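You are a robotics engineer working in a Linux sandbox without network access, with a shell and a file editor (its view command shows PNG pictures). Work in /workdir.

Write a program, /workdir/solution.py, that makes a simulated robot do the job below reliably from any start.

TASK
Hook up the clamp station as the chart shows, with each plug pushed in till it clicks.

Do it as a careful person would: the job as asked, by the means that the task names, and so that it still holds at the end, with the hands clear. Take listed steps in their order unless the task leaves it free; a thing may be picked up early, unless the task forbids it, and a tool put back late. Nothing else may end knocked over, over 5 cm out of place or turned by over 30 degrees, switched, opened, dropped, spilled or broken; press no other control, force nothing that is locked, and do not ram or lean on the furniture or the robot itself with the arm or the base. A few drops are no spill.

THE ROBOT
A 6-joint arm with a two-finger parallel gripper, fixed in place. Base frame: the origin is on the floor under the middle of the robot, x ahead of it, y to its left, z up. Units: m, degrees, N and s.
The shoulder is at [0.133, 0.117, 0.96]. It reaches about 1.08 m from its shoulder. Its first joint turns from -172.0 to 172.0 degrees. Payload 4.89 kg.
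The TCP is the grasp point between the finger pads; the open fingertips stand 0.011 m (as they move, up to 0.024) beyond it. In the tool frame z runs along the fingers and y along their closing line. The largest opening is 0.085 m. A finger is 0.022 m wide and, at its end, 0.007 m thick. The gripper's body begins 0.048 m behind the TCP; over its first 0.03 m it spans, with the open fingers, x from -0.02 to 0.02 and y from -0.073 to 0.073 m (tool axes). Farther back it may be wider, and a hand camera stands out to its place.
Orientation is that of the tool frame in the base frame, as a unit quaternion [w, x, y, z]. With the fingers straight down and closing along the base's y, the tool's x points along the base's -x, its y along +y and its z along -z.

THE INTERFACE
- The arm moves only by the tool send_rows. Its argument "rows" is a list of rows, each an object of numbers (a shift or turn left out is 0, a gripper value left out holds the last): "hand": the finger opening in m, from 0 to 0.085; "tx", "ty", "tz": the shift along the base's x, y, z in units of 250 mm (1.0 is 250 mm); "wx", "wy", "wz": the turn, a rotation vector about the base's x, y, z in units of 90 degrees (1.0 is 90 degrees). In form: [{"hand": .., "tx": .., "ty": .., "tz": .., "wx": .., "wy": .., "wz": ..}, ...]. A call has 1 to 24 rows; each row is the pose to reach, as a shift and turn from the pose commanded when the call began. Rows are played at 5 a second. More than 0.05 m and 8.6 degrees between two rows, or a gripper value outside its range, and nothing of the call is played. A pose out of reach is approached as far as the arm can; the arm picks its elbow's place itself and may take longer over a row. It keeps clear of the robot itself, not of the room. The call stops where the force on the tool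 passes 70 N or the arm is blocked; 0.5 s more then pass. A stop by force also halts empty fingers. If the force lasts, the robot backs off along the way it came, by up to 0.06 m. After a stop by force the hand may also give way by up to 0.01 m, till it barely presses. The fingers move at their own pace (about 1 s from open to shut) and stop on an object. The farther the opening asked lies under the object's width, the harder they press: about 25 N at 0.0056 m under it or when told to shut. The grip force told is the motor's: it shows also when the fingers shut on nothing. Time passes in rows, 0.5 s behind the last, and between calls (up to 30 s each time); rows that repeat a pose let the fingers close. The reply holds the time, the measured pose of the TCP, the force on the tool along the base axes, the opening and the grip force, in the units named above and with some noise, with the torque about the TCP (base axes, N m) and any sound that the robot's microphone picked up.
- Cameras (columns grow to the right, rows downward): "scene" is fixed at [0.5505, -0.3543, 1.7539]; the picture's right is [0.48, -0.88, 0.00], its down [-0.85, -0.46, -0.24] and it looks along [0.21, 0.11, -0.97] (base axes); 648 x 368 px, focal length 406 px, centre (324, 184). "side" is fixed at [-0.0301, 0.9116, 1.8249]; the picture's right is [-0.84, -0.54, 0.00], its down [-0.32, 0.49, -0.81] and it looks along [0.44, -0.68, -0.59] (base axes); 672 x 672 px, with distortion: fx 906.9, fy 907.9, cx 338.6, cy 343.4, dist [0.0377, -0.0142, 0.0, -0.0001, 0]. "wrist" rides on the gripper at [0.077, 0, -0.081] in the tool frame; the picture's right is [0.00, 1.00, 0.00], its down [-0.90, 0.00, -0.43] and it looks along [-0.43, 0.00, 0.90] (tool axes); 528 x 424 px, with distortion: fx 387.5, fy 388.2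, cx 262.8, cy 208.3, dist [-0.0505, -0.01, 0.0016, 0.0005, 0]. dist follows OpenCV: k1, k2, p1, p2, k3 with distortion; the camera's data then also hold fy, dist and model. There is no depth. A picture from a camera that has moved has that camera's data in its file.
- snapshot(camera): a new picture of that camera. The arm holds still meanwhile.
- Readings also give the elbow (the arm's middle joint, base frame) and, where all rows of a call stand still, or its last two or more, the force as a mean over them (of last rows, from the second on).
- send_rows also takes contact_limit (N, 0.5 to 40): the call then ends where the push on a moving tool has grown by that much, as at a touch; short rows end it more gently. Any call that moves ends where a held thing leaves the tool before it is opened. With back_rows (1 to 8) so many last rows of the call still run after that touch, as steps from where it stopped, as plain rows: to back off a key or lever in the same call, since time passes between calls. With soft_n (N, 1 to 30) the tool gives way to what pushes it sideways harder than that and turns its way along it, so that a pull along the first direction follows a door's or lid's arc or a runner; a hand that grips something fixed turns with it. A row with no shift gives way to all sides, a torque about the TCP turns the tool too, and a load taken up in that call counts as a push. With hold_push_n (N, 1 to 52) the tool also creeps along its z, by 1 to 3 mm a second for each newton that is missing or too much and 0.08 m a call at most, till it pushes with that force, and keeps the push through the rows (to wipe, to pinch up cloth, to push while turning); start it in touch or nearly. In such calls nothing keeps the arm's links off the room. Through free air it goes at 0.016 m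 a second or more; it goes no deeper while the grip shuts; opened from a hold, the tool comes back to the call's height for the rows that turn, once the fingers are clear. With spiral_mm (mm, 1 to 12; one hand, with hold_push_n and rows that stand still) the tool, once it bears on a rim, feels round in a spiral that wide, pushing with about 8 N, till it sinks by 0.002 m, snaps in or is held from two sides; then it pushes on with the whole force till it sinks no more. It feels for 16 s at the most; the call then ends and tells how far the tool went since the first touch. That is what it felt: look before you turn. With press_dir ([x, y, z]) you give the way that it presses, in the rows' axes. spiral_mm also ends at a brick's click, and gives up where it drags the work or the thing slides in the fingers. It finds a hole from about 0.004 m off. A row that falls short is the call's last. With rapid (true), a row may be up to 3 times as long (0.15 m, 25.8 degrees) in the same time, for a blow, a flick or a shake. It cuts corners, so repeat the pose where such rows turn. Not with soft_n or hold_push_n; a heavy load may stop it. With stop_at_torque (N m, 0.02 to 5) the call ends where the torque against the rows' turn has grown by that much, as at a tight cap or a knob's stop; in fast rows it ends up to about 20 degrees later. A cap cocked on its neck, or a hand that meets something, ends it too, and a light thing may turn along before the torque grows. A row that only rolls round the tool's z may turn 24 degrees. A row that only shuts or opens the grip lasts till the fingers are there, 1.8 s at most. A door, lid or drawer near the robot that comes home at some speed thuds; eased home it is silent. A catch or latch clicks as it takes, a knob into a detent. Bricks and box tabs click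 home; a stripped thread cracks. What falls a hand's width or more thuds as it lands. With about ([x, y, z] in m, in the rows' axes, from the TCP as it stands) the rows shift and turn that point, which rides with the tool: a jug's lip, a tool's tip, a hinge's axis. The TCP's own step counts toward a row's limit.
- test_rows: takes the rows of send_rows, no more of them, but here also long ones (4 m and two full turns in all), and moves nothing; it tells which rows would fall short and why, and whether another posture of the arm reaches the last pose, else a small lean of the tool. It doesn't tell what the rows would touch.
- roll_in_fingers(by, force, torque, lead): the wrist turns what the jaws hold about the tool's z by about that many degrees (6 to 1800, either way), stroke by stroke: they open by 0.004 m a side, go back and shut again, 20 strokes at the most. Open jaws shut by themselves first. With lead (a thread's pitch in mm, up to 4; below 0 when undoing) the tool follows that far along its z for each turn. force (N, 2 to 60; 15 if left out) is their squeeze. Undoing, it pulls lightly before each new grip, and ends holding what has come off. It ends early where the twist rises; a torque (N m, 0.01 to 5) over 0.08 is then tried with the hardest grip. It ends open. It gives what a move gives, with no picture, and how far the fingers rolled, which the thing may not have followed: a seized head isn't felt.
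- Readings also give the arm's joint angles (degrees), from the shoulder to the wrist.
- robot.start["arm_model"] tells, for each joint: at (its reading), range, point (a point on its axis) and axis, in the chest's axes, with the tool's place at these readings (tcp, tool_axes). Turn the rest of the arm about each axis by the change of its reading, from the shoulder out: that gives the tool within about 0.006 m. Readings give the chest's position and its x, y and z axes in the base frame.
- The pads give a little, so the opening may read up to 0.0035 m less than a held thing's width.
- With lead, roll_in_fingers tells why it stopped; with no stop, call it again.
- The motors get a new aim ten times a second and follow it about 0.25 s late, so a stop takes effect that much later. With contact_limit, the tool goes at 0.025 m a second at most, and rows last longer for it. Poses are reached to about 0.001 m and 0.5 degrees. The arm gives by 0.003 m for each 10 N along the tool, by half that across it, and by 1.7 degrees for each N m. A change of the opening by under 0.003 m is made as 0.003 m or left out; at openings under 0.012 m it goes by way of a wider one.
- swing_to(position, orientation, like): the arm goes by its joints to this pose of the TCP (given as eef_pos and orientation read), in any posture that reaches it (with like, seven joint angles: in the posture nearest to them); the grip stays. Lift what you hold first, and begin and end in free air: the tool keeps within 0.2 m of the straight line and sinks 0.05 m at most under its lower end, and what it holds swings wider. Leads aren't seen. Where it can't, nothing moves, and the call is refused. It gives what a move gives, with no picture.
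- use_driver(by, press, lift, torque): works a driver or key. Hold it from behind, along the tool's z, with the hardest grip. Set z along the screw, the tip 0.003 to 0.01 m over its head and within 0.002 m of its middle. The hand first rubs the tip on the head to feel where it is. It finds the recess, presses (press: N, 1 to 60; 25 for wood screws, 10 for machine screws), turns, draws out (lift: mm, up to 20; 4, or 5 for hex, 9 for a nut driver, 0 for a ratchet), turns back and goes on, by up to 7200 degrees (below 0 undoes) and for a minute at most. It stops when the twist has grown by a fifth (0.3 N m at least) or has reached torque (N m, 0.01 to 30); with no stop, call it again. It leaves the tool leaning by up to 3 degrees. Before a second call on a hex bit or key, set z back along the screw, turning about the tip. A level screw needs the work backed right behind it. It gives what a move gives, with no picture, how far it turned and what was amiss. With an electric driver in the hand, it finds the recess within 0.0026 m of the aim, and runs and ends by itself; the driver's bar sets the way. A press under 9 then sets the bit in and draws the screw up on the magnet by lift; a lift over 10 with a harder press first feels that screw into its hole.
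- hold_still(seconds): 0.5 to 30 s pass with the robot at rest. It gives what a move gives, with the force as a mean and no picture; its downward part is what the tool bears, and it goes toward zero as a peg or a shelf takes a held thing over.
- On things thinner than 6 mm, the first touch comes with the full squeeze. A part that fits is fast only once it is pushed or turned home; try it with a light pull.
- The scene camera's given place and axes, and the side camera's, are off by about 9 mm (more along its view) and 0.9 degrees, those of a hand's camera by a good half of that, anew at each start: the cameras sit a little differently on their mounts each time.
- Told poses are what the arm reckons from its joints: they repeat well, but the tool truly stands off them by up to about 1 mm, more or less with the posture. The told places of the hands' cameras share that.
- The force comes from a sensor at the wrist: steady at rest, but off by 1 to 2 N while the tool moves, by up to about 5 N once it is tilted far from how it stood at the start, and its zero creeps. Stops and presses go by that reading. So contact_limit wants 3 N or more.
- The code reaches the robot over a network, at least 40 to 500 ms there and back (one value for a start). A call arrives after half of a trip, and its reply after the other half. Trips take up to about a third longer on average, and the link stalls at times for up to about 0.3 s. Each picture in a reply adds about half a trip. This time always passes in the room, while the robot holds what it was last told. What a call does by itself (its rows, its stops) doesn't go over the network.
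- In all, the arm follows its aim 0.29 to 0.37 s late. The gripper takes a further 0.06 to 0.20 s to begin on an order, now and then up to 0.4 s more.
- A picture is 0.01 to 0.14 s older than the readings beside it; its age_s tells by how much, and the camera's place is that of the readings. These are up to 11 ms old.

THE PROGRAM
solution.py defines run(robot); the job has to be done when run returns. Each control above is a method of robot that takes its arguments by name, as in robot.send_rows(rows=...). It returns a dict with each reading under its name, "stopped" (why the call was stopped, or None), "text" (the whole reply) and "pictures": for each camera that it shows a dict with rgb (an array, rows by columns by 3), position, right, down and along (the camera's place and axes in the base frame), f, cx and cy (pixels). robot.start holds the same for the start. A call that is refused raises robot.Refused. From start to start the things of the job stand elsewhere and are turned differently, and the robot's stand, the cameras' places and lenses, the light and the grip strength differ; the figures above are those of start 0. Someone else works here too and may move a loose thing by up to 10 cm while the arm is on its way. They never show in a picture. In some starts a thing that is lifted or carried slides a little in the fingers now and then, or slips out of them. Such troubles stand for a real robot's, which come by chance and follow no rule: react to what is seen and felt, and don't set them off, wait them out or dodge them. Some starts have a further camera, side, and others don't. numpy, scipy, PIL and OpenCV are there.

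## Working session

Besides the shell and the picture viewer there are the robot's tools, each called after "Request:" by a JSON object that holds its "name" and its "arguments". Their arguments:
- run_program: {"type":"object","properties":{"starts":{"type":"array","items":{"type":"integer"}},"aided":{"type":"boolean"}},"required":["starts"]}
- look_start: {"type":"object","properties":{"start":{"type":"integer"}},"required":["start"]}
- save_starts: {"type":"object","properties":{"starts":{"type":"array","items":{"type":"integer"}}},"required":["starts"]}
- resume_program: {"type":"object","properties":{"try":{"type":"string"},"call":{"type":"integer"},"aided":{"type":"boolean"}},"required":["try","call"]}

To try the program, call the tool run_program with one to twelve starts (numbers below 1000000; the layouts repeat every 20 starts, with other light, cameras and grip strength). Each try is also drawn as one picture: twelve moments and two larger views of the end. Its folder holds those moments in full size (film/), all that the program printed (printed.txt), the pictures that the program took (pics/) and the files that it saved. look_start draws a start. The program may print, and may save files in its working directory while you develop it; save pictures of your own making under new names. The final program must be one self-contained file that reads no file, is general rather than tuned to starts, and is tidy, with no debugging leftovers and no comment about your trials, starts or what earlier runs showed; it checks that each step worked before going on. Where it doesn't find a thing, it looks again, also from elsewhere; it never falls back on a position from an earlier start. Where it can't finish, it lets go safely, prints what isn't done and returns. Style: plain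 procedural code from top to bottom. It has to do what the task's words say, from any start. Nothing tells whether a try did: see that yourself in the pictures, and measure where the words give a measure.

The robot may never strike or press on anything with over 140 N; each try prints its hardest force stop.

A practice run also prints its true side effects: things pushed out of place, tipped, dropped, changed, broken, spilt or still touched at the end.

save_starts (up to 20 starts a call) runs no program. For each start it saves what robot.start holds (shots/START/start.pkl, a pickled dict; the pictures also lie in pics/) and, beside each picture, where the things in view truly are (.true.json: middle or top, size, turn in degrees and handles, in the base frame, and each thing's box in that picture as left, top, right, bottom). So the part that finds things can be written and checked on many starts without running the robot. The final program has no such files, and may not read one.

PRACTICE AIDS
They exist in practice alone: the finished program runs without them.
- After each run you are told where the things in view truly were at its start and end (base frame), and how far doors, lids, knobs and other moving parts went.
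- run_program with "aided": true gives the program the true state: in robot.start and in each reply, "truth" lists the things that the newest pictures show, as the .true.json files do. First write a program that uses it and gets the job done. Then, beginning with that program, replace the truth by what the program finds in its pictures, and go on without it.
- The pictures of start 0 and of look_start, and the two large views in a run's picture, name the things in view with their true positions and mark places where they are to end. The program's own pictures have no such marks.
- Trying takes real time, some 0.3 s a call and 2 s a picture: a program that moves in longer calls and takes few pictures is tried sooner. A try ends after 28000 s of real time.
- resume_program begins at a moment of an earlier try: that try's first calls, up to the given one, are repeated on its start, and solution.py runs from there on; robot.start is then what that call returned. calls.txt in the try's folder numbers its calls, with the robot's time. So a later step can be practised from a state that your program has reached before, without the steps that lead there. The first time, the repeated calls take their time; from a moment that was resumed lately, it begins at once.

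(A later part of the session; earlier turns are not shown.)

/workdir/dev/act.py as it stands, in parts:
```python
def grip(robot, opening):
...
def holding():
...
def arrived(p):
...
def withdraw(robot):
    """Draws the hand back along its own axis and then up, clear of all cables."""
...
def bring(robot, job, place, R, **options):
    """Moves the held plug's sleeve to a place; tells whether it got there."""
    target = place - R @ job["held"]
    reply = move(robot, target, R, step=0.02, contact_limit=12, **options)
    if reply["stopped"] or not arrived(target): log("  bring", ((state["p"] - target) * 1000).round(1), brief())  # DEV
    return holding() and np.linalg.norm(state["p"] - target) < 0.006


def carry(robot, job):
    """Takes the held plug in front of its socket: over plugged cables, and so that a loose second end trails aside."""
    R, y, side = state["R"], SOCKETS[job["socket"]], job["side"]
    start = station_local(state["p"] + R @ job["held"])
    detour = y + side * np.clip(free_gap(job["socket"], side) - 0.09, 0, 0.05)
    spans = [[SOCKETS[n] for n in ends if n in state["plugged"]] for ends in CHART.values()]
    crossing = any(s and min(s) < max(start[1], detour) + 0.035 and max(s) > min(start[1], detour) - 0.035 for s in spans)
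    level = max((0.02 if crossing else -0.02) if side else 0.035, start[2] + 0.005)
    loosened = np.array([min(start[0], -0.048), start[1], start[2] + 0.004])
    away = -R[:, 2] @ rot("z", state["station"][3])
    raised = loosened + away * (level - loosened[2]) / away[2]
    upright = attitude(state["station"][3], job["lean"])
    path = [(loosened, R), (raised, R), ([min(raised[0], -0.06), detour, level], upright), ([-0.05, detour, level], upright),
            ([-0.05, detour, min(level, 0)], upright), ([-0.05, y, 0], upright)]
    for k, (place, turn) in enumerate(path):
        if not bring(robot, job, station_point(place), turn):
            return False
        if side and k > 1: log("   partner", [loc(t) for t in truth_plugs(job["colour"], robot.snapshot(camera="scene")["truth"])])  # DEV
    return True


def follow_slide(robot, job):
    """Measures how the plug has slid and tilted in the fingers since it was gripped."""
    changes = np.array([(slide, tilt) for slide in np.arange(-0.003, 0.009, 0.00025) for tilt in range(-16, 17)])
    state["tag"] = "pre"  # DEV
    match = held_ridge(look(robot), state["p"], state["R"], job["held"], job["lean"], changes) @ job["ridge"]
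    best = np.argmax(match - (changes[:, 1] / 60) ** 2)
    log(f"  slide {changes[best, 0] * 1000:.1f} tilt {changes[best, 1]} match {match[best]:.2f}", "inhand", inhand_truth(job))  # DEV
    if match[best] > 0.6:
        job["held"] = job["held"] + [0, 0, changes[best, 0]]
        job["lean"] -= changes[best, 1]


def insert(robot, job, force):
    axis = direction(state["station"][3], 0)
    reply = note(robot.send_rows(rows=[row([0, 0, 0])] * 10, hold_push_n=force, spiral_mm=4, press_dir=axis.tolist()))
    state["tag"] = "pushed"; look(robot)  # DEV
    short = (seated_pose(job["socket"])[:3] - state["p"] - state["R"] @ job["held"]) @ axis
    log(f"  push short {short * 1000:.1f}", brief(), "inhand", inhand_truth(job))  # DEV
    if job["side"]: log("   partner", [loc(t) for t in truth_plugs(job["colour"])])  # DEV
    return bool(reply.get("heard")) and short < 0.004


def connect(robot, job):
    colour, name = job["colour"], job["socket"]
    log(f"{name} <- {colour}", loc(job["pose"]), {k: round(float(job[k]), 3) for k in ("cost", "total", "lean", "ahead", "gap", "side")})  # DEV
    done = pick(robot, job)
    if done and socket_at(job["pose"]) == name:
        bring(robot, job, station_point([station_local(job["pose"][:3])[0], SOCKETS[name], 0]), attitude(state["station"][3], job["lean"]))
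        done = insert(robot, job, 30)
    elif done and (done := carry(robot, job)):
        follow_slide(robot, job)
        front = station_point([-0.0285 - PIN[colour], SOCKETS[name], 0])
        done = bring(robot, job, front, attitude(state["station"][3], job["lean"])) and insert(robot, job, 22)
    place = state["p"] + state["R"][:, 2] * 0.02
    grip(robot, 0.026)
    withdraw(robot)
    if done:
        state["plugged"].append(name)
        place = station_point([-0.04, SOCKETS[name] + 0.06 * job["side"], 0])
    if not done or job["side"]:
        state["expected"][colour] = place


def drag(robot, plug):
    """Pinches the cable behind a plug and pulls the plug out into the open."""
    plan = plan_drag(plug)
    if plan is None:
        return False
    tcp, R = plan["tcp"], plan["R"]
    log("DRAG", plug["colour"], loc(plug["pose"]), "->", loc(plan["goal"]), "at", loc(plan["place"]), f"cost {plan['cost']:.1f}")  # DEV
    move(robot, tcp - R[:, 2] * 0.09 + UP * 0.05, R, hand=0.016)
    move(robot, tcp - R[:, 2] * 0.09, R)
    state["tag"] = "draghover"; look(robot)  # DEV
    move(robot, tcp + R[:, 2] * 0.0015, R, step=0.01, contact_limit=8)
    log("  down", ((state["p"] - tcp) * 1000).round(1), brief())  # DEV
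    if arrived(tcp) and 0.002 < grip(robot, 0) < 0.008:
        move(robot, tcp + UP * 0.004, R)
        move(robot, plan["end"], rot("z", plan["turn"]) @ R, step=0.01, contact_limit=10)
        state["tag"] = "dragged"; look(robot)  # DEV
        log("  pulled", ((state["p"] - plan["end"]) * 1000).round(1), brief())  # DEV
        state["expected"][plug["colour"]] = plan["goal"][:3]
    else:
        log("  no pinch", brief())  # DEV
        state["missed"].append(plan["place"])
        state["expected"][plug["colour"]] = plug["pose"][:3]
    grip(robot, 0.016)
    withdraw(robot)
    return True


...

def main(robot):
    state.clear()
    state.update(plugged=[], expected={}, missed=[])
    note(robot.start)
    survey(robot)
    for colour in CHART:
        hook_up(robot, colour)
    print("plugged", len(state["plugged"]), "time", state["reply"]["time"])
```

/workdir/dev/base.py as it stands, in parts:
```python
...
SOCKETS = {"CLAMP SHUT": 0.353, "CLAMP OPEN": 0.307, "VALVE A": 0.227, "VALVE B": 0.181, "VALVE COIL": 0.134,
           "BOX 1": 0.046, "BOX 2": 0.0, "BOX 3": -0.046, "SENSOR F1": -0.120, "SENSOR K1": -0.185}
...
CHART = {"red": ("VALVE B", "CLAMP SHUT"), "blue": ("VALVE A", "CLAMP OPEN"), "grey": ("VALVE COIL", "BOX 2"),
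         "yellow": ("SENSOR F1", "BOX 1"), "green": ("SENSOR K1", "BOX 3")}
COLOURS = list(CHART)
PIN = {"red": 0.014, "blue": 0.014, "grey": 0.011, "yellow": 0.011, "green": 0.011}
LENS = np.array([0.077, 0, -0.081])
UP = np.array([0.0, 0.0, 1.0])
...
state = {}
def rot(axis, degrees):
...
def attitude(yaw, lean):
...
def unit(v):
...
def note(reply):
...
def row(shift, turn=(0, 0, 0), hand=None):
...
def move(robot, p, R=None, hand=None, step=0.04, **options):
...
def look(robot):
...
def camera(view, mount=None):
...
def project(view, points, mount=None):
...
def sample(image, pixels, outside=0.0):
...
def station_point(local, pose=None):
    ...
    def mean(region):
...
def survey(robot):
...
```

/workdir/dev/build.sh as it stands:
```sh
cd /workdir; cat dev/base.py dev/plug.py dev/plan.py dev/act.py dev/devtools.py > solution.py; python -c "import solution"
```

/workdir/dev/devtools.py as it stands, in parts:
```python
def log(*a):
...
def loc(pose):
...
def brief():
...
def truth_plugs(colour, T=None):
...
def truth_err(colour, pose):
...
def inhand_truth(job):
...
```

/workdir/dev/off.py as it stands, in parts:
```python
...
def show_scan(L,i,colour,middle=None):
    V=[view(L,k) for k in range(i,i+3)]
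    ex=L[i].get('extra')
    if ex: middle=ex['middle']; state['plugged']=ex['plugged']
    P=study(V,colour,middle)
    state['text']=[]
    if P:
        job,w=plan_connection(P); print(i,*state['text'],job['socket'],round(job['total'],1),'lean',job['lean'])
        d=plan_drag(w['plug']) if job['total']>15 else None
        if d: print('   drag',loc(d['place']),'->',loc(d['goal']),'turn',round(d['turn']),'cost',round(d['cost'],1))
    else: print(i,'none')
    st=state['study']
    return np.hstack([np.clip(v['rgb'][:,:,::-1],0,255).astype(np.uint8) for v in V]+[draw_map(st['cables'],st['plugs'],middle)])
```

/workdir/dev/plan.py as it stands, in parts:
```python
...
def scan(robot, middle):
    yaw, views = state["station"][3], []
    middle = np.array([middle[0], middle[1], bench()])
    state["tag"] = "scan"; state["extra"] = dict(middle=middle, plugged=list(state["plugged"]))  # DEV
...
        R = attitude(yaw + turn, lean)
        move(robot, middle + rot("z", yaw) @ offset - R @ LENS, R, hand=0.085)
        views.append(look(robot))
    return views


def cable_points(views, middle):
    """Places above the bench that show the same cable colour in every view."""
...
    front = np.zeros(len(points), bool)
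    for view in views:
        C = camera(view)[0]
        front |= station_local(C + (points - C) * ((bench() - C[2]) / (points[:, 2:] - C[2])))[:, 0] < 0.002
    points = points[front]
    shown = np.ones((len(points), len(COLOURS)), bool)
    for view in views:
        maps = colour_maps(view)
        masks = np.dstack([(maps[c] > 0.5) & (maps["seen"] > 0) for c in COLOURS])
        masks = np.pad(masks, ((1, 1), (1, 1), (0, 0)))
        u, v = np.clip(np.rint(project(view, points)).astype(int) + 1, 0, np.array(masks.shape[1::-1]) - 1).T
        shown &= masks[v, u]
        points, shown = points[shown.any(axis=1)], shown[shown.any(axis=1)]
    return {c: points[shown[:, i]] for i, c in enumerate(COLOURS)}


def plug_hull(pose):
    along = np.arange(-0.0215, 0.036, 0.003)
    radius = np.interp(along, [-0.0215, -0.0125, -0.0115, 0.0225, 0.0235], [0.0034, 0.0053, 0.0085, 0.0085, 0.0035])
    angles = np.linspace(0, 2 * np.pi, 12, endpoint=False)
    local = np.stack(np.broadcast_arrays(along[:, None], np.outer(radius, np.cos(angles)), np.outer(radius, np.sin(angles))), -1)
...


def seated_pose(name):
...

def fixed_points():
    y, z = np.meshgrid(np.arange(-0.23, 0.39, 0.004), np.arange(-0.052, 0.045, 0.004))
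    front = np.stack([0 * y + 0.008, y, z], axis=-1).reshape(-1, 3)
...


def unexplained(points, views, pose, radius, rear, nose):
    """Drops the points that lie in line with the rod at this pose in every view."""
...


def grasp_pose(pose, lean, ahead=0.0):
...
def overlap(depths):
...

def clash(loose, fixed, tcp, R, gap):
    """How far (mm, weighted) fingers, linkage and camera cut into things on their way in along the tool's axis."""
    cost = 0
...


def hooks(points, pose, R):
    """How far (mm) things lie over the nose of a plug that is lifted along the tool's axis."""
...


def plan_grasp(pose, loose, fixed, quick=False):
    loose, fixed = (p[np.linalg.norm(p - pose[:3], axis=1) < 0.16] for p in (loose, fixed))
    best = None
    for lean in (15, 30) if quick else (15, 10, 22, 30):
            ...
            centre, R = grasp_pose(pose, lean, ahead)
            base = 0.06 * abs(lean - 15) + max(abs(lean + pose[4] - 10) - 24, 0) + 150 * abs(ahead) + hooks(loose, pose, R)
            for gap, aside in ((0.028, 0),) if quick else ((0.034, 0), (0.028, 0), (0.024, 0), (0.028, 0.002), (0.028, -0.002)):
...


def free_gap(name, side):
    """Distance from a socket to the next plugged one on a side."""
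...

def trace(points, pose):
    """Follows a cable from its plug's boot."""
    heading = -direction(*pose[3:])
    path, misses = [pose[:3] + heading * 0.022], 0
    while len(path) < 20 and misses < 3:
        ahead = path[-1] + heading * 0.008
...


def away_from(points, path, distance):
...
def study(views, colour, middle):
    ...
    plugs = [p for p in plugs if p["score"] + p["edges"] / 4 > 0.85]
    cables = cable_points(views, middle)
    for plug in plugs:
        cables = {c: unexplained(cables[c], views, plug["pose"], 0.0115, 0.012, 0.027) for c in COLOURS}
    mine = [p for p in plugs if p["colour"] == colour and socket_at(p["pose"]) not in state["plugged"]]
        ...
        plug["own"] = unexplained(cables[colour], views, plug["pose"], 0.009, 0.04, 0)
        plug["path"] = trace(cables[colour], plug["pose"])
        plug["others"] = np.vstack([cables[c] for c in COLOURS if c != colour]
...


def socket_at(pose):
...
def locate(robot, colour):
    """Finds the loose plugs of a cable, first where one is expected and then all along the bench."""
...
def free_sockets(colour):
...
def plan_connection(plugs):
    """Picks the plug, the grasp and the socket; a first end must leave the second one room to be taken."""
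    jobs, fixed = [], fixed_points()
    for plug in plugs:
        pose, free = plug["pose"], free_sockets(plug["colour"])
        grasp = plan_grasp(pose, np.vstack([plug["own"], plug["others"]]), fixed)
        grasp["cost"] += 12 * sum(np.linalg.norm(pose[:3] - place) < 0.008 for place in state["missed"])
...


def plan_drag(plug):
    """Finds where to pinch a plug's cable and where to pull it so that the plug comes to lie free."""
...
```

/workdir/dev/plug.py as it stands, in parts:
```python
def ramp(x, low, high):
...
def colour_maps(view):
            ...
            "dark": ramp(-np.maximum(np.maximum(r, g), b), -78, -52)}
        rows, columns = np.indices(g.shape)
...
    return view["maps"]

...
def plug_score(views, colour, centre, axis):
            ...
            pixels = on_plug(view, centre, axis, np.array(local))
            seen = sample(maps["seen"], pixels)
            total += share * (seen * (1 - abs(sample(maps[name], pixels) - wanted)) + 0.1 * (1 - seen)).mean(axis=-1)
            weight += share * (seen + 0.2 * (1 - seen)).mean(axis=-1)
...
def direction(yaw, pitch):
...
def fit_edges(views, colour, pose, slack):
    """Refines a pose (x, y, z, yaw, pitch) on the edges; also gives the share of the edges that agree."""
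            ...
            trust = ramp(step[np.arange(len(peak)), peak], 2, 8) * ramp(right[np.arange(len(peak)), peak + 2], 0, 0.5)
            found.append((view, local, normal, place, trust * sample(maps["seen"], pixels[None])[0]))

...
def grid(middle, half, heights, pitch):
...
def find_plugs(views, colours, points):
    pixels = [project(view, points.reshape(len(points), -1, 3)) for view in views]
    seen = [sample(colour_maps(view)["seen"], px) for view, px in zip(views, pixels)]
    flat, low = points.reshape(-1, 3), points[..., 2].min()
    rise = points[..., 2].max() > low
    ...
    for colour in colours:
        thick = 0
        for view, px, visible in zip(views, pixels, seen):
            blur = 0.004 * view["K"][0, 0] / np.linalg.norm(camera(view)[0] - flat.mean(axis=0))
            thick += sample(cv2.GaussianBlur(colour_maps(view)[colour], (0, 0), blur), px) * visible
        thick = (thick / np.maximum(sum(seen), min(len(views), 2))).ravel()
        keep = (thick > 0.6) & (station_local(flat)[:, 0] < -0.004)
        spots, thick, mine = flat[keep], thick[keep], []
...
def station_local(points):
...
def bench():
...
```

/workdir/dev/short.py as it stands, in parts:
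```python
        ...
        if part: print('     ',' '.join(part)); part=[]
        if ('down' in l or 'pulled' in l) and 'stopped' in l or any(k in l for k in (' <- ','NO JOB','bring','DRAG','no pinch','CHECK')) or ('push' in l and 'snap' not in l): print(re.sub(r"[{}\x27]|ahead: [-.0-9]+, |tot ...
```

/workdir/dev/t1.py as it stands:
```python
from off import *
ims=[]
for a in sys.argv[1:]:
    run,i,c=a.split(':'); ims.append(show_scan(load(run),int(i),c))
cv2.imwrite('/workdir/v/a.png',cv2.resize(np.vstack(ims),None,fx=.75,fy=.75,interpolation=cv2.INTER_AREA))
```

View /workdir/v/a.png

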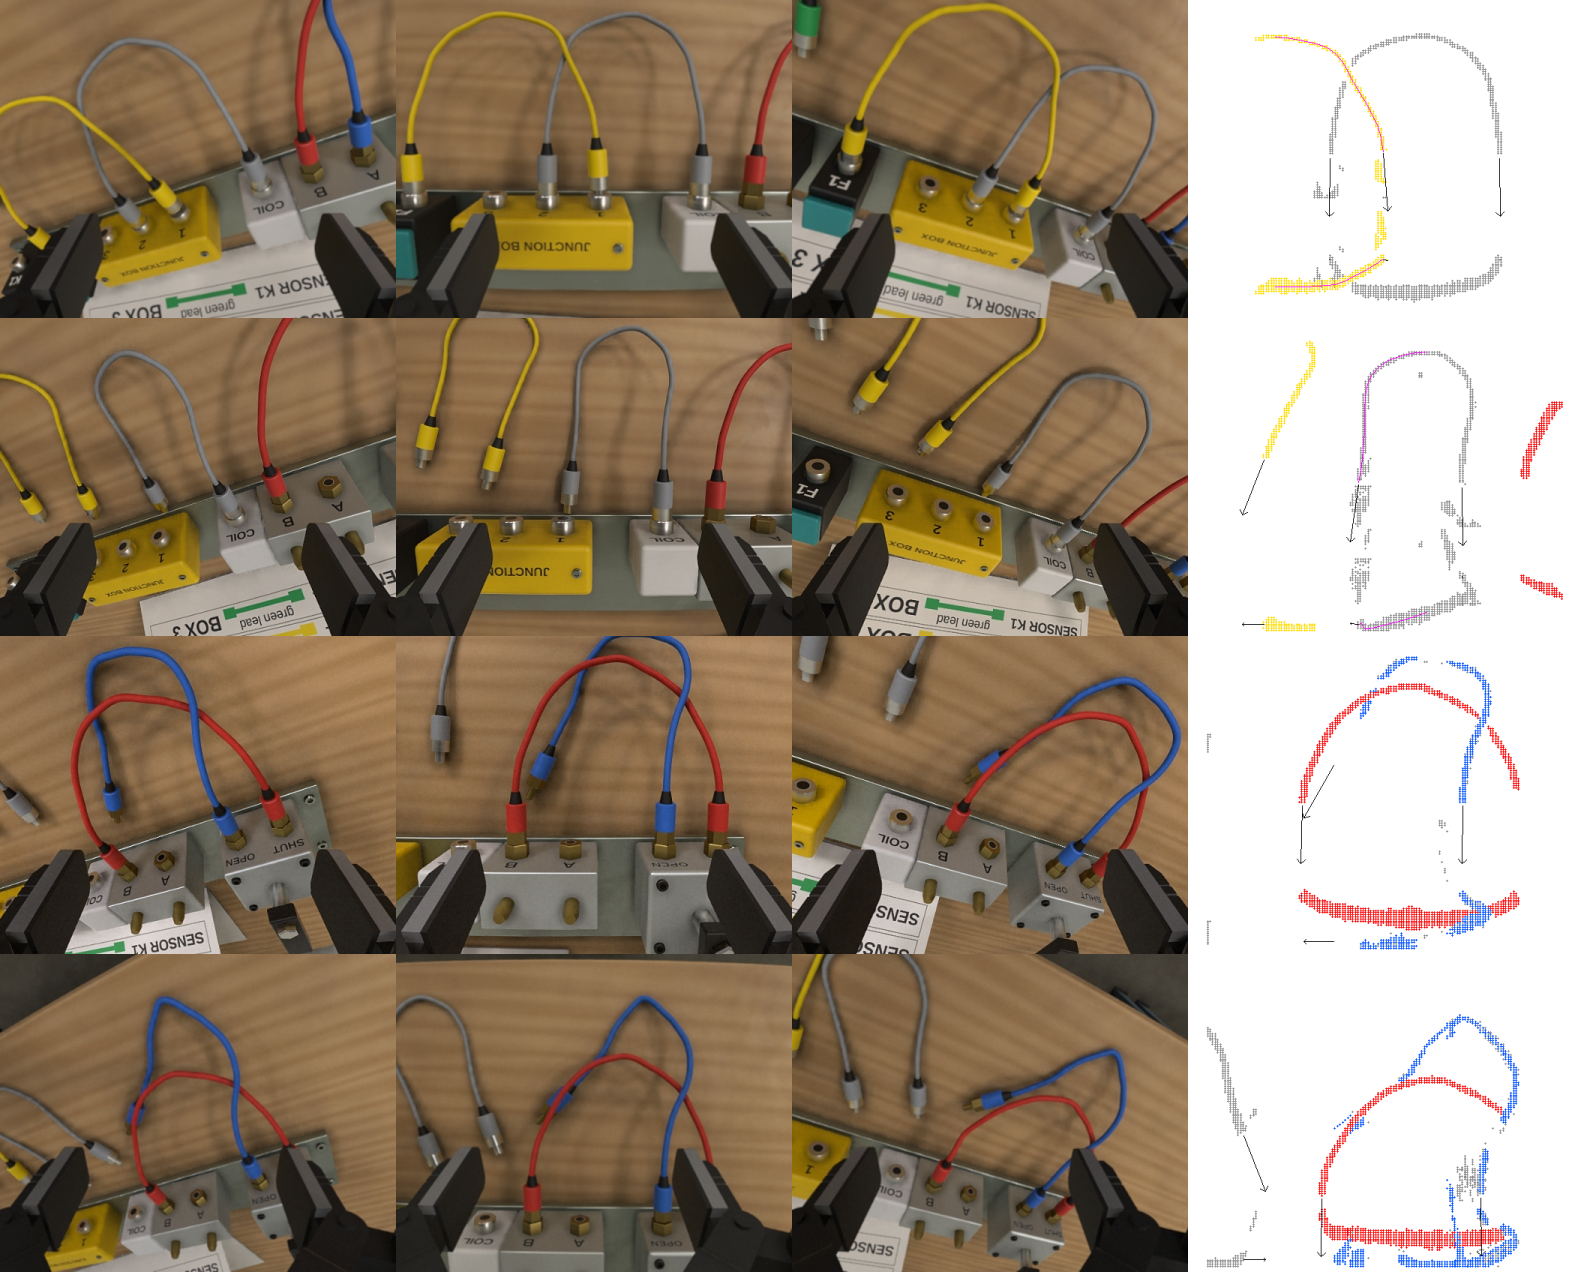

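```bash
cd /workdir; python - <<'EOF'
s=open('dev/plug.py').read()
s=s.replace('''        rows, columns = np.indices(g.shape)
''','''        maps, (rows, columns) = view["maps"], np.indices(g.shape)
''')
s=s.replace('''        view["maps"]["seen"] = ((rows < 240 + view["gap"] * 400) | (abs(columns - 263) < view["gap"] * 1600 - 32)).astype(np.float32)
''','''        maps["seen"] = ((rows < 240 + view["gap"] * 400) | (abs(columns - 263) < view["gap"] * 1600 - 32)).astype(np.float32)
        for colour in COLOURS:
            cover = np.max([maps[c] for c in COLOURS if c not in (colour, "grey")], axis=0)
            maps["open " + colour] = maps["seen"] * (1 - cv2.dilate(cover, np.ones((3, 3))) * (1 - maps[colour]))
''')
s=s.replace('''            seen = sample(maps["seen"], pixels)
''','''            seen = sample(maps["open " + colour], pixels)
''')
s=s.replace('''    seen = [sample(colour_maps(view)["seen"], px) for view, px in zip(views, pixels)]
''','')
s=s.replace('''        thick = 0
        for view, px, visible in zip(views, pixels, seen):
            blur = 0.004 * view["K"][0, 0] / np.linalg.norm(camera(view)[0] - flat.mean(axis=0))
            thick += sample(cv2.GaussianBlur(colour_maps(view)[colour], (0, 0), blur), px) * visible
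        thick = (thick / np.maximum(sum(seen), min(len(views), 2))).ravel()
''','''        thick = seen = 0
        for view, px in zip(views, pixels):
            blur = 0.004 * view["K"][0, 0] / np.linalg.norm(camera(view)[0] - flat.mean(axis=0))
            maps = colour_maps(view)
            thick += sample(cv2.GaussianBlur(maps[colour] * maps["seen"], (0, 0), blur), px)
            seen += sample(cv2.GaussianBlur(maps["open " + colour], (0, 0), blur), px)
        thick = (thick / np.maximum(seen, 0.6 * len(views) + 0.1)).ravel()
''')
s=s.replace('trust * sample(maps["seen"], pixels[None])[0]','trust * sample(maps["open " + colour], pixels[None])[0]')
open('dev/plug.py','w').write(s)

s=open('dev/plan.py').read()
s=s.replace('''    for offset, turn, lean in (((-0.17, 0.12, 0.25), -25, 14), ((-0.04, 0, 0.3), 0, -17), ((-0.17, -0.12, 0.25), 25, 14)):
        R = attitude(yaw + turn, lean)
        move(robot, middle + rot("z", yaw) @ offset - R @ LENS, R, hand=0.085)
''','''    for x, y, z, turn, lean in ((-0.18, 0.14, 0.27, -25, 10), (-0.05, 0.05, 0.32, 0, -17),
                                (-0.05, -0.05, 0.32, 0, -17), (-0.18, -0.14, 0.27, 25, 10))[::order]:
        R = attitude(yaw + turn, lean)
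        move(robot, middle + rot("z", yaw) @ [x, y, z] - R @ LENS, R, hand=0.085)
''')
s=s.replace('''    state["tag"] = "scan";''','''    order = 1 if state["p"][1] > middle[1] else -1
    state["tag"] = "scan";''')
a=s.index('def cable_points'); b=s.index('def plug_hull')
s=s[:a]+'''def cable_points(views, middle):
    """Places above the bench that no view contradicts: per colour, those that three views show and those that two do."""
    points = grid(middle - [0.04, 0, 0], (0.12, 0.14), bench() + np.arange(0.0025, 0.1, 0.002), 0.002).reshape(-1, 3)
    votes = np.zeros((len(points), len(COLOURS)), np.int8)
    for done, view in enumerate(views, 1):
        maps, C = colour_maps(view), camera(view)[0]
        verdicts = np.dstack([np.where(maps["open " + c] < 0.5, 0, np.where(maps[c] > 0.5, 1, -9)) for c in COLOURS])
        verdicts = np.pad(verdicts.astype(np.int8), ((1, 1), (1, 1), (0, 0)))
        u, v = np.clip(np.rint(project(view, points)).astype(int) + 1, 0, np.array(verdicts.shape[1::-1]) - 1).T
        behind = station_local(C + (points - C) * ((bench() - C[2]) / (points[:, 2:] - C[2])))
        votes += np.minimum(verdicts[v, u], behind[:, :1] < 0.002)
        alive = votes.max(axis=1) >= max(done + 2 - len(views), 0)
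        points, votes = points[alive], votes[alive]
    return [{c: points[votes[:, i] >= least] for i, c in enumerate(COLOURS)} for least in (3, 2)]


'''+s[b:]
a=s.index('def fixed_points'); b=s.index('def unexplained')
s=s[:a]+'''def obstacles(loose):
    """Adds the station and the plugged ends to loose points; a fourth column tells how stiff each point is."""
    y, z = np.meshgrid(np.arange(-0.23, 0.39, 0.004), np.arange(-0.052, 0.045, 0.004))
    rigid = [station_point(np.stack([0 * y + 0.008, y, z], axis=-1).reshape(-1, 3))]
    boots = [np.full(3, 9.0)]
    for name in state["plugged"]:
        rigid.append(plug_hull(seated_pose(name)))
        boots.append(station_point([-0.044, SOCKETS[name], 0]))
        stub = [(x, SOCKETS[name] + side, 0) for x in np.arange(-0.06, -0.044, 0.002) for side in (-0.003, 0.003)]
        loose = np.vstack([loose, station_point(stub)])
    rigid = np.vstack(rigid)
    stiffness = 0.25 + 0.75 * ramp(-np.linalg.norm(loose[:, None] - boots, axis=2).min(axis=1), -0.05, 0)
    return np.vstack([np.column_stack([loose, stiffness]), np.column_stack([rigid, np.full(len(rigid), 3)])])


'''+s[b:]
a=s.index('def clash'); b=s.index('def hooks')
s=s[:a]+'''def clash(things, tcp, R, gap):
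    """How far (mm, weighted) fingers, linkage and camera cut into things on their way in along the tool's axis."""
    u, v, w = ((things[:, :3] - tcp) @ R).T
    back = 0.024 - w
    thick = np.interp(back, [0.036, 0.04, 0.1, 0.11], [0.011, 0.02, 0.02, 0.04])
    wide = gap / 2 + np.interp(back, [0, 0.018, 0.035, 0.048, 0.07, 0.1], [0.007, 0.009, 0.017, 0.031, 0.036, 0.05])
    tips = np.minimum.reduce([0.012 - abs(u), gap / 2 + 0.008 - abs(v), back + 0.001])
    body = np.minimum.reduce([thick + 0.001 - abs(u), wide + 0.001 - abs(v), back + 0.001])
    lens = np.minimum.reduce([0.025 - abs(u - LENS[0]), 0.025 - abs(v), LENS[2] + 0.012 - w])
    return 2 * overlap(tips) + overlap(np.maximum(body, lens) * things[:, 3])


def around(things, place, reach):
    return things[np.linalg.norm(things[:, :3] - place[:3], axis=1) < reach]


'''+s[b:]
s=s.replace('''def plan_grasp(pose, loose, fixed, quick=False):
    loose, fixed = (p[np.linalg.norm(p - pose[:3], axis=1) < 0.16] for p in (loose, fixed))
    best = None''','''def plan_grasp(pose, things, quick=False):
    things, best = around(things, pose, 0.15), None''')
s=s.replace("hooks(loose, pose, R)","hooks(things[things[:, 3] < 3, :3], pose, R)").replace("clash(loose, fixed, tcp, R, gap)\n                if best","clash(things, tcp, R, gap)\n                if best")
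s=s.replace("base = 0.06 * abs(lean - 15) +","base = 0.12 * abs(lean - 15) +").replace("150 * abs(ahead)","400 * abs(ahead)")
s=s.replace('''def trace(points, pose):
    """Follows a cable from its plug's boot."""
    heading = -direction(*pose[3:])
    path, misses = [pose[:3] + heading * 0.022], 0
    while len(path) < 20 and misses < 3:''','''def trace(points, start, heading):
    """Follows a cable in steps of 8 mm."""
    path, misses = [start], 0
    while len(path) < 20 and misses < 4:''')
s=s.replace('''    cables = cable_points(views, middle)
    for plug in plugs:
        cables''','''    cables, faint = cable_points(views, middle)
    for plug in plugs:
        cables''')
s=s.replace('''trace(cables[colour], plug["pose"])''','''trace(faint[colour], plug["pose"][:3] - direction(*plug["pose"][3:]) * 0.022, -direction(*plug["pose"][3:]))''')
s=s.replace("jobs, fixed = [], fixed_points()","jobs = []").replace('plan_grasp(pose, np.vstack([plug["own"], plug["others"]]), fixed)','plan_grasp(pose, obstacles(np.vstack([plug["own"], plug["others"]])))')
a=s.index('def plan_drag')
s=s[:a]+'''def pinches(path, own, others):
    """Rates the places along a cable where the fingertips could pinch it."""
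    for i in range(2, min(len(path) - 1, 15)):
        tangent = path[i - 1] - path[i + 1]
        yaw = (np.degrees(np.arctan2(tangent[1], tangent[0])) + 90) % 180 - 90
        things = around(obstacles(np.vstack([others, away_from(own, path[max(i - 3, 0):i + 4], 0.012)])), path[i], 0.15)
        for lean in (4, 15):
            tcp, R = grasp_pose(np.array([*(path[i] - 0.002 * UP), yaw, 0]), lean)
            cost = clash(things, tcp, R, 0.016) + 0.4 * i + 0.1 * lean
            cost += 12 * sum(np.linalg.norm(path[i] - place) < 0.012 for place in state["missed"])
            yield {"cost": cost, "place": path[i], "tcp": tcp, "R": R, "yaw": yaw, "rest": CABLE - 0.008 * i, "lift": 0.004}


def plan_drag(plug):
    """Finds where to pinch a plug's cable and where to pull it so that the plug comes to lie free."""
    pose, path = plug["pose"], plug["path"]
    still = obstacles(np.vstack([plug["others"], away_from(plug["own"], path, 0.011)]))
    here, anchors = station_local(pose[:3]), [SOCKETS[n] for n in CHART[plug["colour"]] if n in state["plugged"]]
    belly = station_local(path[-8:]).mean(axis=0)[1]
    goals, plans = [], []
    for x in set(np.clip(here[0] - np.array([0, 0.03, 0.06]), -0.17, -0.05)):
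        for y in here[1] + np.arange(-0.12, 0.121, 0.01):
            goal = np.array([*station_point([x, y, -0.0435]), state["station"][3], 0])
            settled = np.array([*station_point([-0.04 if anchors else x, y, -0.0435]), *goal[3:]])
            cost = plan_grasp(settled, still, quick=True)["cost"] + 20 * np.linalg.norm(goal[:3] - pose[:3])
            for offset in [(y - anchor) * np.sign(belly - anchor) for anchor in anchors]:
                cost += 200 * max(offset - 0.095, 0.07 - offset, 0)
            goals.append((cost + 200 * max(0.03 - np.linalg.norm(goal[:3] - pose[:3]), 0), goal))
    for pinch in pinches(path, plug["own"], np.vstack([plug["others"], plug_hull(pose)])):
        tcp, near = pinch["tcp"], around(still, pinch["tcp"], 0.22)
        for cost, goal in sorted(goals, key=lambda g: g[0])[:16]:
            turn = np.clip((goal[3] - pose[3] + 180) % 360 - 180, -60, 60)
            end = goal[:3] + rot("z", turn) @ (tcp - pose[:3])
            end[2] = tcp[2] + pinch["lift"]
            cost += max(clash(near, tcp + (end - tcp) * s, rot("z", turn * s) @ pinch["R"], 0.008) for s in (0.33, 0.67, 1))
            cost += 100 * (abs(pinch["yaw"] + turn) > 110)
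            for anchor in anchors:
                cost += 500 * max(np.linalg.norm(end - station_point([-0.044, anchor, -0.02])) - 0.8 * pinch["rest"], 0)
            plans.append(dict(pinch, cost=pinch["cost"] + cost, end=end, turn=turn, goal=goal[:3]))
    return min(plans, key=lambda plan: plan["cost"], default=None)


def plan_fetch(robot, colour):
    """For a plug that is nowhere to be seen: swings the cable's rearmost part in from the bench's edge."""
    sockets = [SOCKETS[n] for n in CHART[colour] if n in state["plugged"]] or [SOCKETS[n] for n in CHART[colour]]
    anchor = np.mean(sockets)
    for y in (anchor, anchor - 0.16, anchor + 0.16):
        middle = station_point([-0.19, y, -0.052])
        cables = cable_points(scan(robot, middle), middle)[0]
        own = cables[colour]
        low = own[(own[:, 2] < bench() + 0.03) & (station_local(own)[:, 0] > -0.25)]
        if len(low) < 40:
            continue
        rear = around(low, low[np.argsort(station_local(low)[:, 0])[10]], 0.006).mean(axis=0)
        path = trace(own, rear, unit(around(own[own[:, 0] > rear[0]], rear, 0.025).mean(axis=0) - rear))
        plan = min(pinches(path, own, np.vstack([cables[c] for c in COLOURS if c != colour])), key=lambda p: p["cost"], default=None)
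        if plan:
            pivot = station_point([-0.06, anchor, 0])
            arm = station_local(plan["tcp"]) - station_local(pivot)
            turn = -np.sign(arm[1]) * max(60 - abs(np.degrees(np.arctan2(arm[1], -arm[0]))), 15)
            end = pivot + rot("z", turn) @ (plan["tcp"] - pivot) * [0.8, 0.8, 1]
            return dict(plan, end=end + 0.01 * UP, turn=turn * 1.2, lift=0.07, goal=None)
    return None
'''
open('dev/plan.py','w').write(s)

s=open('dev/base.py').read()
s=s.replace('LENS =','CABLE = 0.3\nLENS =')
open('dev/base.py','w').write(s)

s=open('dev/act.py').read()
a=s.index('    detour = y + side'); b=s.index('def follow_slide')
s=s[:a]+'''    detour = y + side * 0.03 * (free_gap(job["socket"], side) > 0.15)
    loosened = np.array([min(start[0], -0.048), start[1], start[2] + 0.004])
    level = max((0.02 if covered(start[1], detour) else -0.02) if side else 0.035, start[2] + 0.005)
    away = -R[:, 2] @ rot("z", state["station"][3])
    upright = attitude(state["station"][3], job["lean"])
    lane = next((start[1] + d for d in (0, 0.015, -0.015, 0.03, -0.03) if not covered(start[1] + d)), None)
    if side and level > 0 and start[0] < -0.1 and start[2] < -0.025 and lane is not None:
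        low = loosened + away * (-0.02 - loosened[2]) / away[2]
        path = [(low, R), ([low[0], lane, -0.02], R), ([-0.07, lane, -0.02], upright), ([-0.07, lane, level], upright)]
    else:
        path = [(loosened, R), (loosened + away * (level - loosened[2]) / away[2], R)]
    path += [([min(path[-1][0][0], -0.06), detour, level], upright), ([-0.05, detour, level], upright),
             ([-0.05, detour, min(level, 0)], upright), ([-0.05, y, 0], upright)]
    return all(bring(robot, job, station_point(place), turn) for place, turn in path)


def covered(*ys):
    """Tells whether a plugged cable stands over a stretch along the station."""
    spans = [[SOCKETS[n] for n in ends if n in state["plugged"]] for ends in CHART.values()]
    return any(span and min(span) < max(ys) + 0.035 and max(span) > min(ys) - 0.035 for span in spans)


'''+s[b:]
s=s.replace('''    target = place - R @ job["held"]
''','''    target = place - R @ job["held"]
    if np.linalg.norm(state["p"] - target) < 0.0007 and np.allclose(R, state["R"], atol=0.01):
        return holding()
''')
a=s.index('def insert'); b=s.index('def connect')
s=s[:a]+'''def shortfall(job):
    return -0.0225 - station_local(state["p"] + state["R"] @ job["held"])[0]


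def push(robot, job, short, limit):
    """Pushes the held plug straight ahead until it is that short of home or the force has grown by the limit."""
    way = direction(state["station"][3], 0) * (shortfall(job) - short)
    count = int(np.clip(np.linalg.norm(way) / 0.001, 1, 24))
    reply = note(robot.send_rows(rows=[row(way * (i + 1) / count) for i in range(count)], contact_limit=limit))
    log(f"  push{limit} short {shortfall(job) * 1000:.1f} off", ((station_local(state["p"] + state["R"] @ job["held"])[1:] - [SOCKETS[job["socket"]], 0]) * 1000).round(1), brief())  # DEV
    return reply


def insert(robot, job):
    """Enters the pin gently, feeling for the hole if it meets the rim, and pushes it home; tells whether it clicked."""
    pin, replies = PIN[job["colour"]], []
    if shortfall(job) > pin:
        replies.append(push(robot, job, pin - 0.005, 5))
    if shortfall(job) > pin - 0.003:
        axis = direction(state["station"][3], 0).tolist()
        replies.append(note(robot.send_rows(rows=[row([0, 0, 0])] * 10, hold_push_n=22, spiral_mm=4, press_dir=axis)))
        log(f"  SPIRAL short {shortfall(job) * 1000:.1f}", brief())  # DEV
    if not any(r.get("heard") for r in replies) and shortfall(job) < pin - 0.002:
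        replies.append(push(robot, job, -0.009, 26))
    state["tag"] = "pushed"; look(robot)  # DEV
    log("  done inhand", inhand_truth(job), [loc(t) for t in truth_plugs(job["colour"])])  # DEV
    return any(r.get("heard") for r in replies) and shortfall(job) < 0.004


'''+s[b:]
s=s.replace("insert(robot, job, 30)","insert(robot, job)").replace("insert(robot, job, 22)","insert(robot, job)")
s=s.replace("front = station_point([-0.0285 - PIN","front = station_point([-0.0275 - PIN")
a=s.index('def drag'); b=s.index('def main')
s=s[:a]+'''def drag(robot, colour, plan):
    """Pinches a cable and pulls it so that its plug comes out into the open."""
    tcp, R, turned = plan["tcp"], plan["R"], rot("z", plan["turn"]) @ plan["R"]
    log("DRAG", colour, "->", plan["goal"] is not None and loc(plan["goal"]), "at", loc(plan["place"]), "to", loc(plan["end"]), f"turn {plan['turn']:.0f} cost {plan['cost']:.1f}")  # DEV
    move(robot, tcp - R[:, 2] * 0.08 + UP * 0.05, R, hand=0.016)
    move(robot, tcp - R[:, 2] * 0.08, R)
    state["tag"] = "draghover"; look(robot)  # DEV
    move(robot, tcp + R[:, 2] * 0.0015, R, step=0.01, contact_limit=8)
    log("  down", ((state["p"] - tcp) * 1000).round(1), brief())  # DEV
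    if arrived(tcp) and 0.002 < grip(robot, 0) < 0.008:
        above = np.array([*plan["end"][:2], tcp[2] + plan["lift"]])
        for place, turn in ((tcp + UP * plan["lift"], R), (above, turned), (plan["end"], turned)):
            if not arrived(place) and move(robot, place, turn, step=0.01, contact_limit=8)["stopped"]:
                break
        state["tag"] = "dragged"; look(robot)  # DEV
        log("  pulled", ((state["p"] - plan["end"]) * 1000).round(1), brief())  # DEV
        if plan["goal"] is not None:
            state["expected"][colour] = plan["goal"]
    else:
        log("  no pinch", brief())  # DEV
        state["missed"].append(plan["place"])
    grip(robot, 0.016)
    withdraw(robot)


def hook_up(robot, colour):
    drags = 0
    for _ in range(9):
        if not free_sockets(colour):
            break
        plugs = locate(robot, colour)
        job, wanted = plan_connection(plugs) if plugs else (None, None)
        plan = None
        if not plugs:
            log("NO JOB", colour)  # DEV
            plan = plan_fetch(robot, colour)
        elif job["total"] > 15 + 4 * drags and drags < 4:
            state["expected"][colour] = wanted["pose"][:3]
            plan = plan_drag(wanted["plug"])
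        if plan:
            drag(robot, colour, plan)
            drags += 1
        elif job and job["cost"] < 35:
            connect(robot, job)
        else:
            break


'''+s[b:]
s=s.replace('''    if done:
        state["plugged"].append(name)''','''    state["expected"].pop(colour, None)
    if done:
        state["plugged"].append(name)''')
open('dev/act.py','w').write(s)
s=open('dev/off.py').read()
s=s.replace("    V=[view(L,k) for k in range(i,i+3)]","    V=[view(L,k) for k in range(i,i+(4 if L[i]['extra']['middle'] is L[min(i+3,len(L)-1)]['extra']['middle'] and L[min(i+3,len(L)-1)]['tag']=='scan' else 3))]")
open('dev/off.py','w').write(s)
s=open('dev/short.py').read()
s=s.replace("('push' in l and 'snap' not in l)","('push26' in l and 'snap' not in l) or 'SPIRAL' in l")
open('dev/short.py','w').write(s)
EOF
sh dev/build.sh; cd dev; time python t1.py 010_start0:75:yellow 010_start2:84:grey 010_start5:33:blue 010_start7:42:blue
```

```text
75 [0|0]   plug yellow [-27, 44, 52, 4, -1] sc 0.98 e 0.95 cost 0.0 path 20 BOX 1 0 lean 15
84 [0|0]   plug grey [-26, 50, 8, -7, 0] sc 0.99 e 0.94 cost 0.0 path 20 BOX 2 0.5 lean 15
33 [0|0]   plug blue [-63, 198, 9, -26, 0] sc 0.97 e 0.77 cost 21.7 path 20 VALVE A 22.0 lean 30
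   drag [-97, 214, 8] -> [-63, 238, 9] turn 26 cost 12.4
42 [0|0]   plug blue [-112, 204, 9, -45, 1] sc 0.87 e 0.55 cost 35.8 path 16 VALVE A 36.1 lean 15
   drag [-178, 259, 4] -> [-112, 234, 9] turn 45 cost 7.2
real	0m5.653s
user	0m6.191s
sys	0m0.632s
```

```bash
cd /workdir; python - <<'EOF'
s=open('dev/act.py').read()
a=s.index('def main')
s=s[:a]+'''def inspect(robot):
    """Looks at every plugged end again and strikes those off the list that are not home."""
    colour_of = {name: colour for colour, ends in CHART.items() for name in ends}
    for names in (list(SOCKETS)[:4], list(SOCKETS)[4:7], list(SOCKETS)[7:]):
        views = scan(robot, station_point([-0.05, np.mean([SOCKETS[n] for n in names]), 0]))
        for name in set(names) & set(state["plugged"]):
            home, colour = seated_pose(name), colour_of[name]
            axes = np.tile(direction(*home[3:]), (15, 1))
            centres = home[:3] - axes * np.arange(15)[:, None] / 1000
            scores = plug_score(views, colour, centres, axes)
            start = np.array([*centres[np.argmax(scores)], *home[3:]])
            pose, edges = fit_edges(views, colour, start, np.array([0.003, 0.002, 0.002, 5, 5]))
            short = -0.0225 - station_local(pose[:3])[0]
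            state["log"][-1]["truth"] = sum((l.get("truth") or [] for l in state["log"][-4:]), [])  # DEV
            log(f"  seen {name} short {short * 1000:.1f} sc {scores.max():.2f} e {edges:.2f}", loc(pose), truth_err(colour, home))  # DEV
            if scores.max() < 0.7 or short > 0.002:
                log("CHECK failed", name)  # DEV
                state["plugged"].remove(name)
                state["expected"][colour] = pose[:3]


def main(robot):
    state.clear()
    state.update(plugged=[], expected={}, missed=[])
    note(robot.start)
    survey(robot)
    for _ in range(2):
        for colour in CHART:
            hook_up(robot, colour)
        inspect(robot)
        if len(state["plugged"]) == len(SOCKETS):
            break
    print("plugged", len(state["plugged"]), "time", state["reply"]["time"])
'''
s=s.replace('''    return any(r.get("heard") for r in replies) and shortfall(job) < 0.004
''','''    clicked = any(r.get("heard") for r in replies)
    return shortfall(job) < (0.004 if clicked else 0.001 if socket_at(job["pose"]) else -1)
''')
open('dev/act.py','w').write(s)
EOF
sh dev/build.sh
```

```text
(no output)
```

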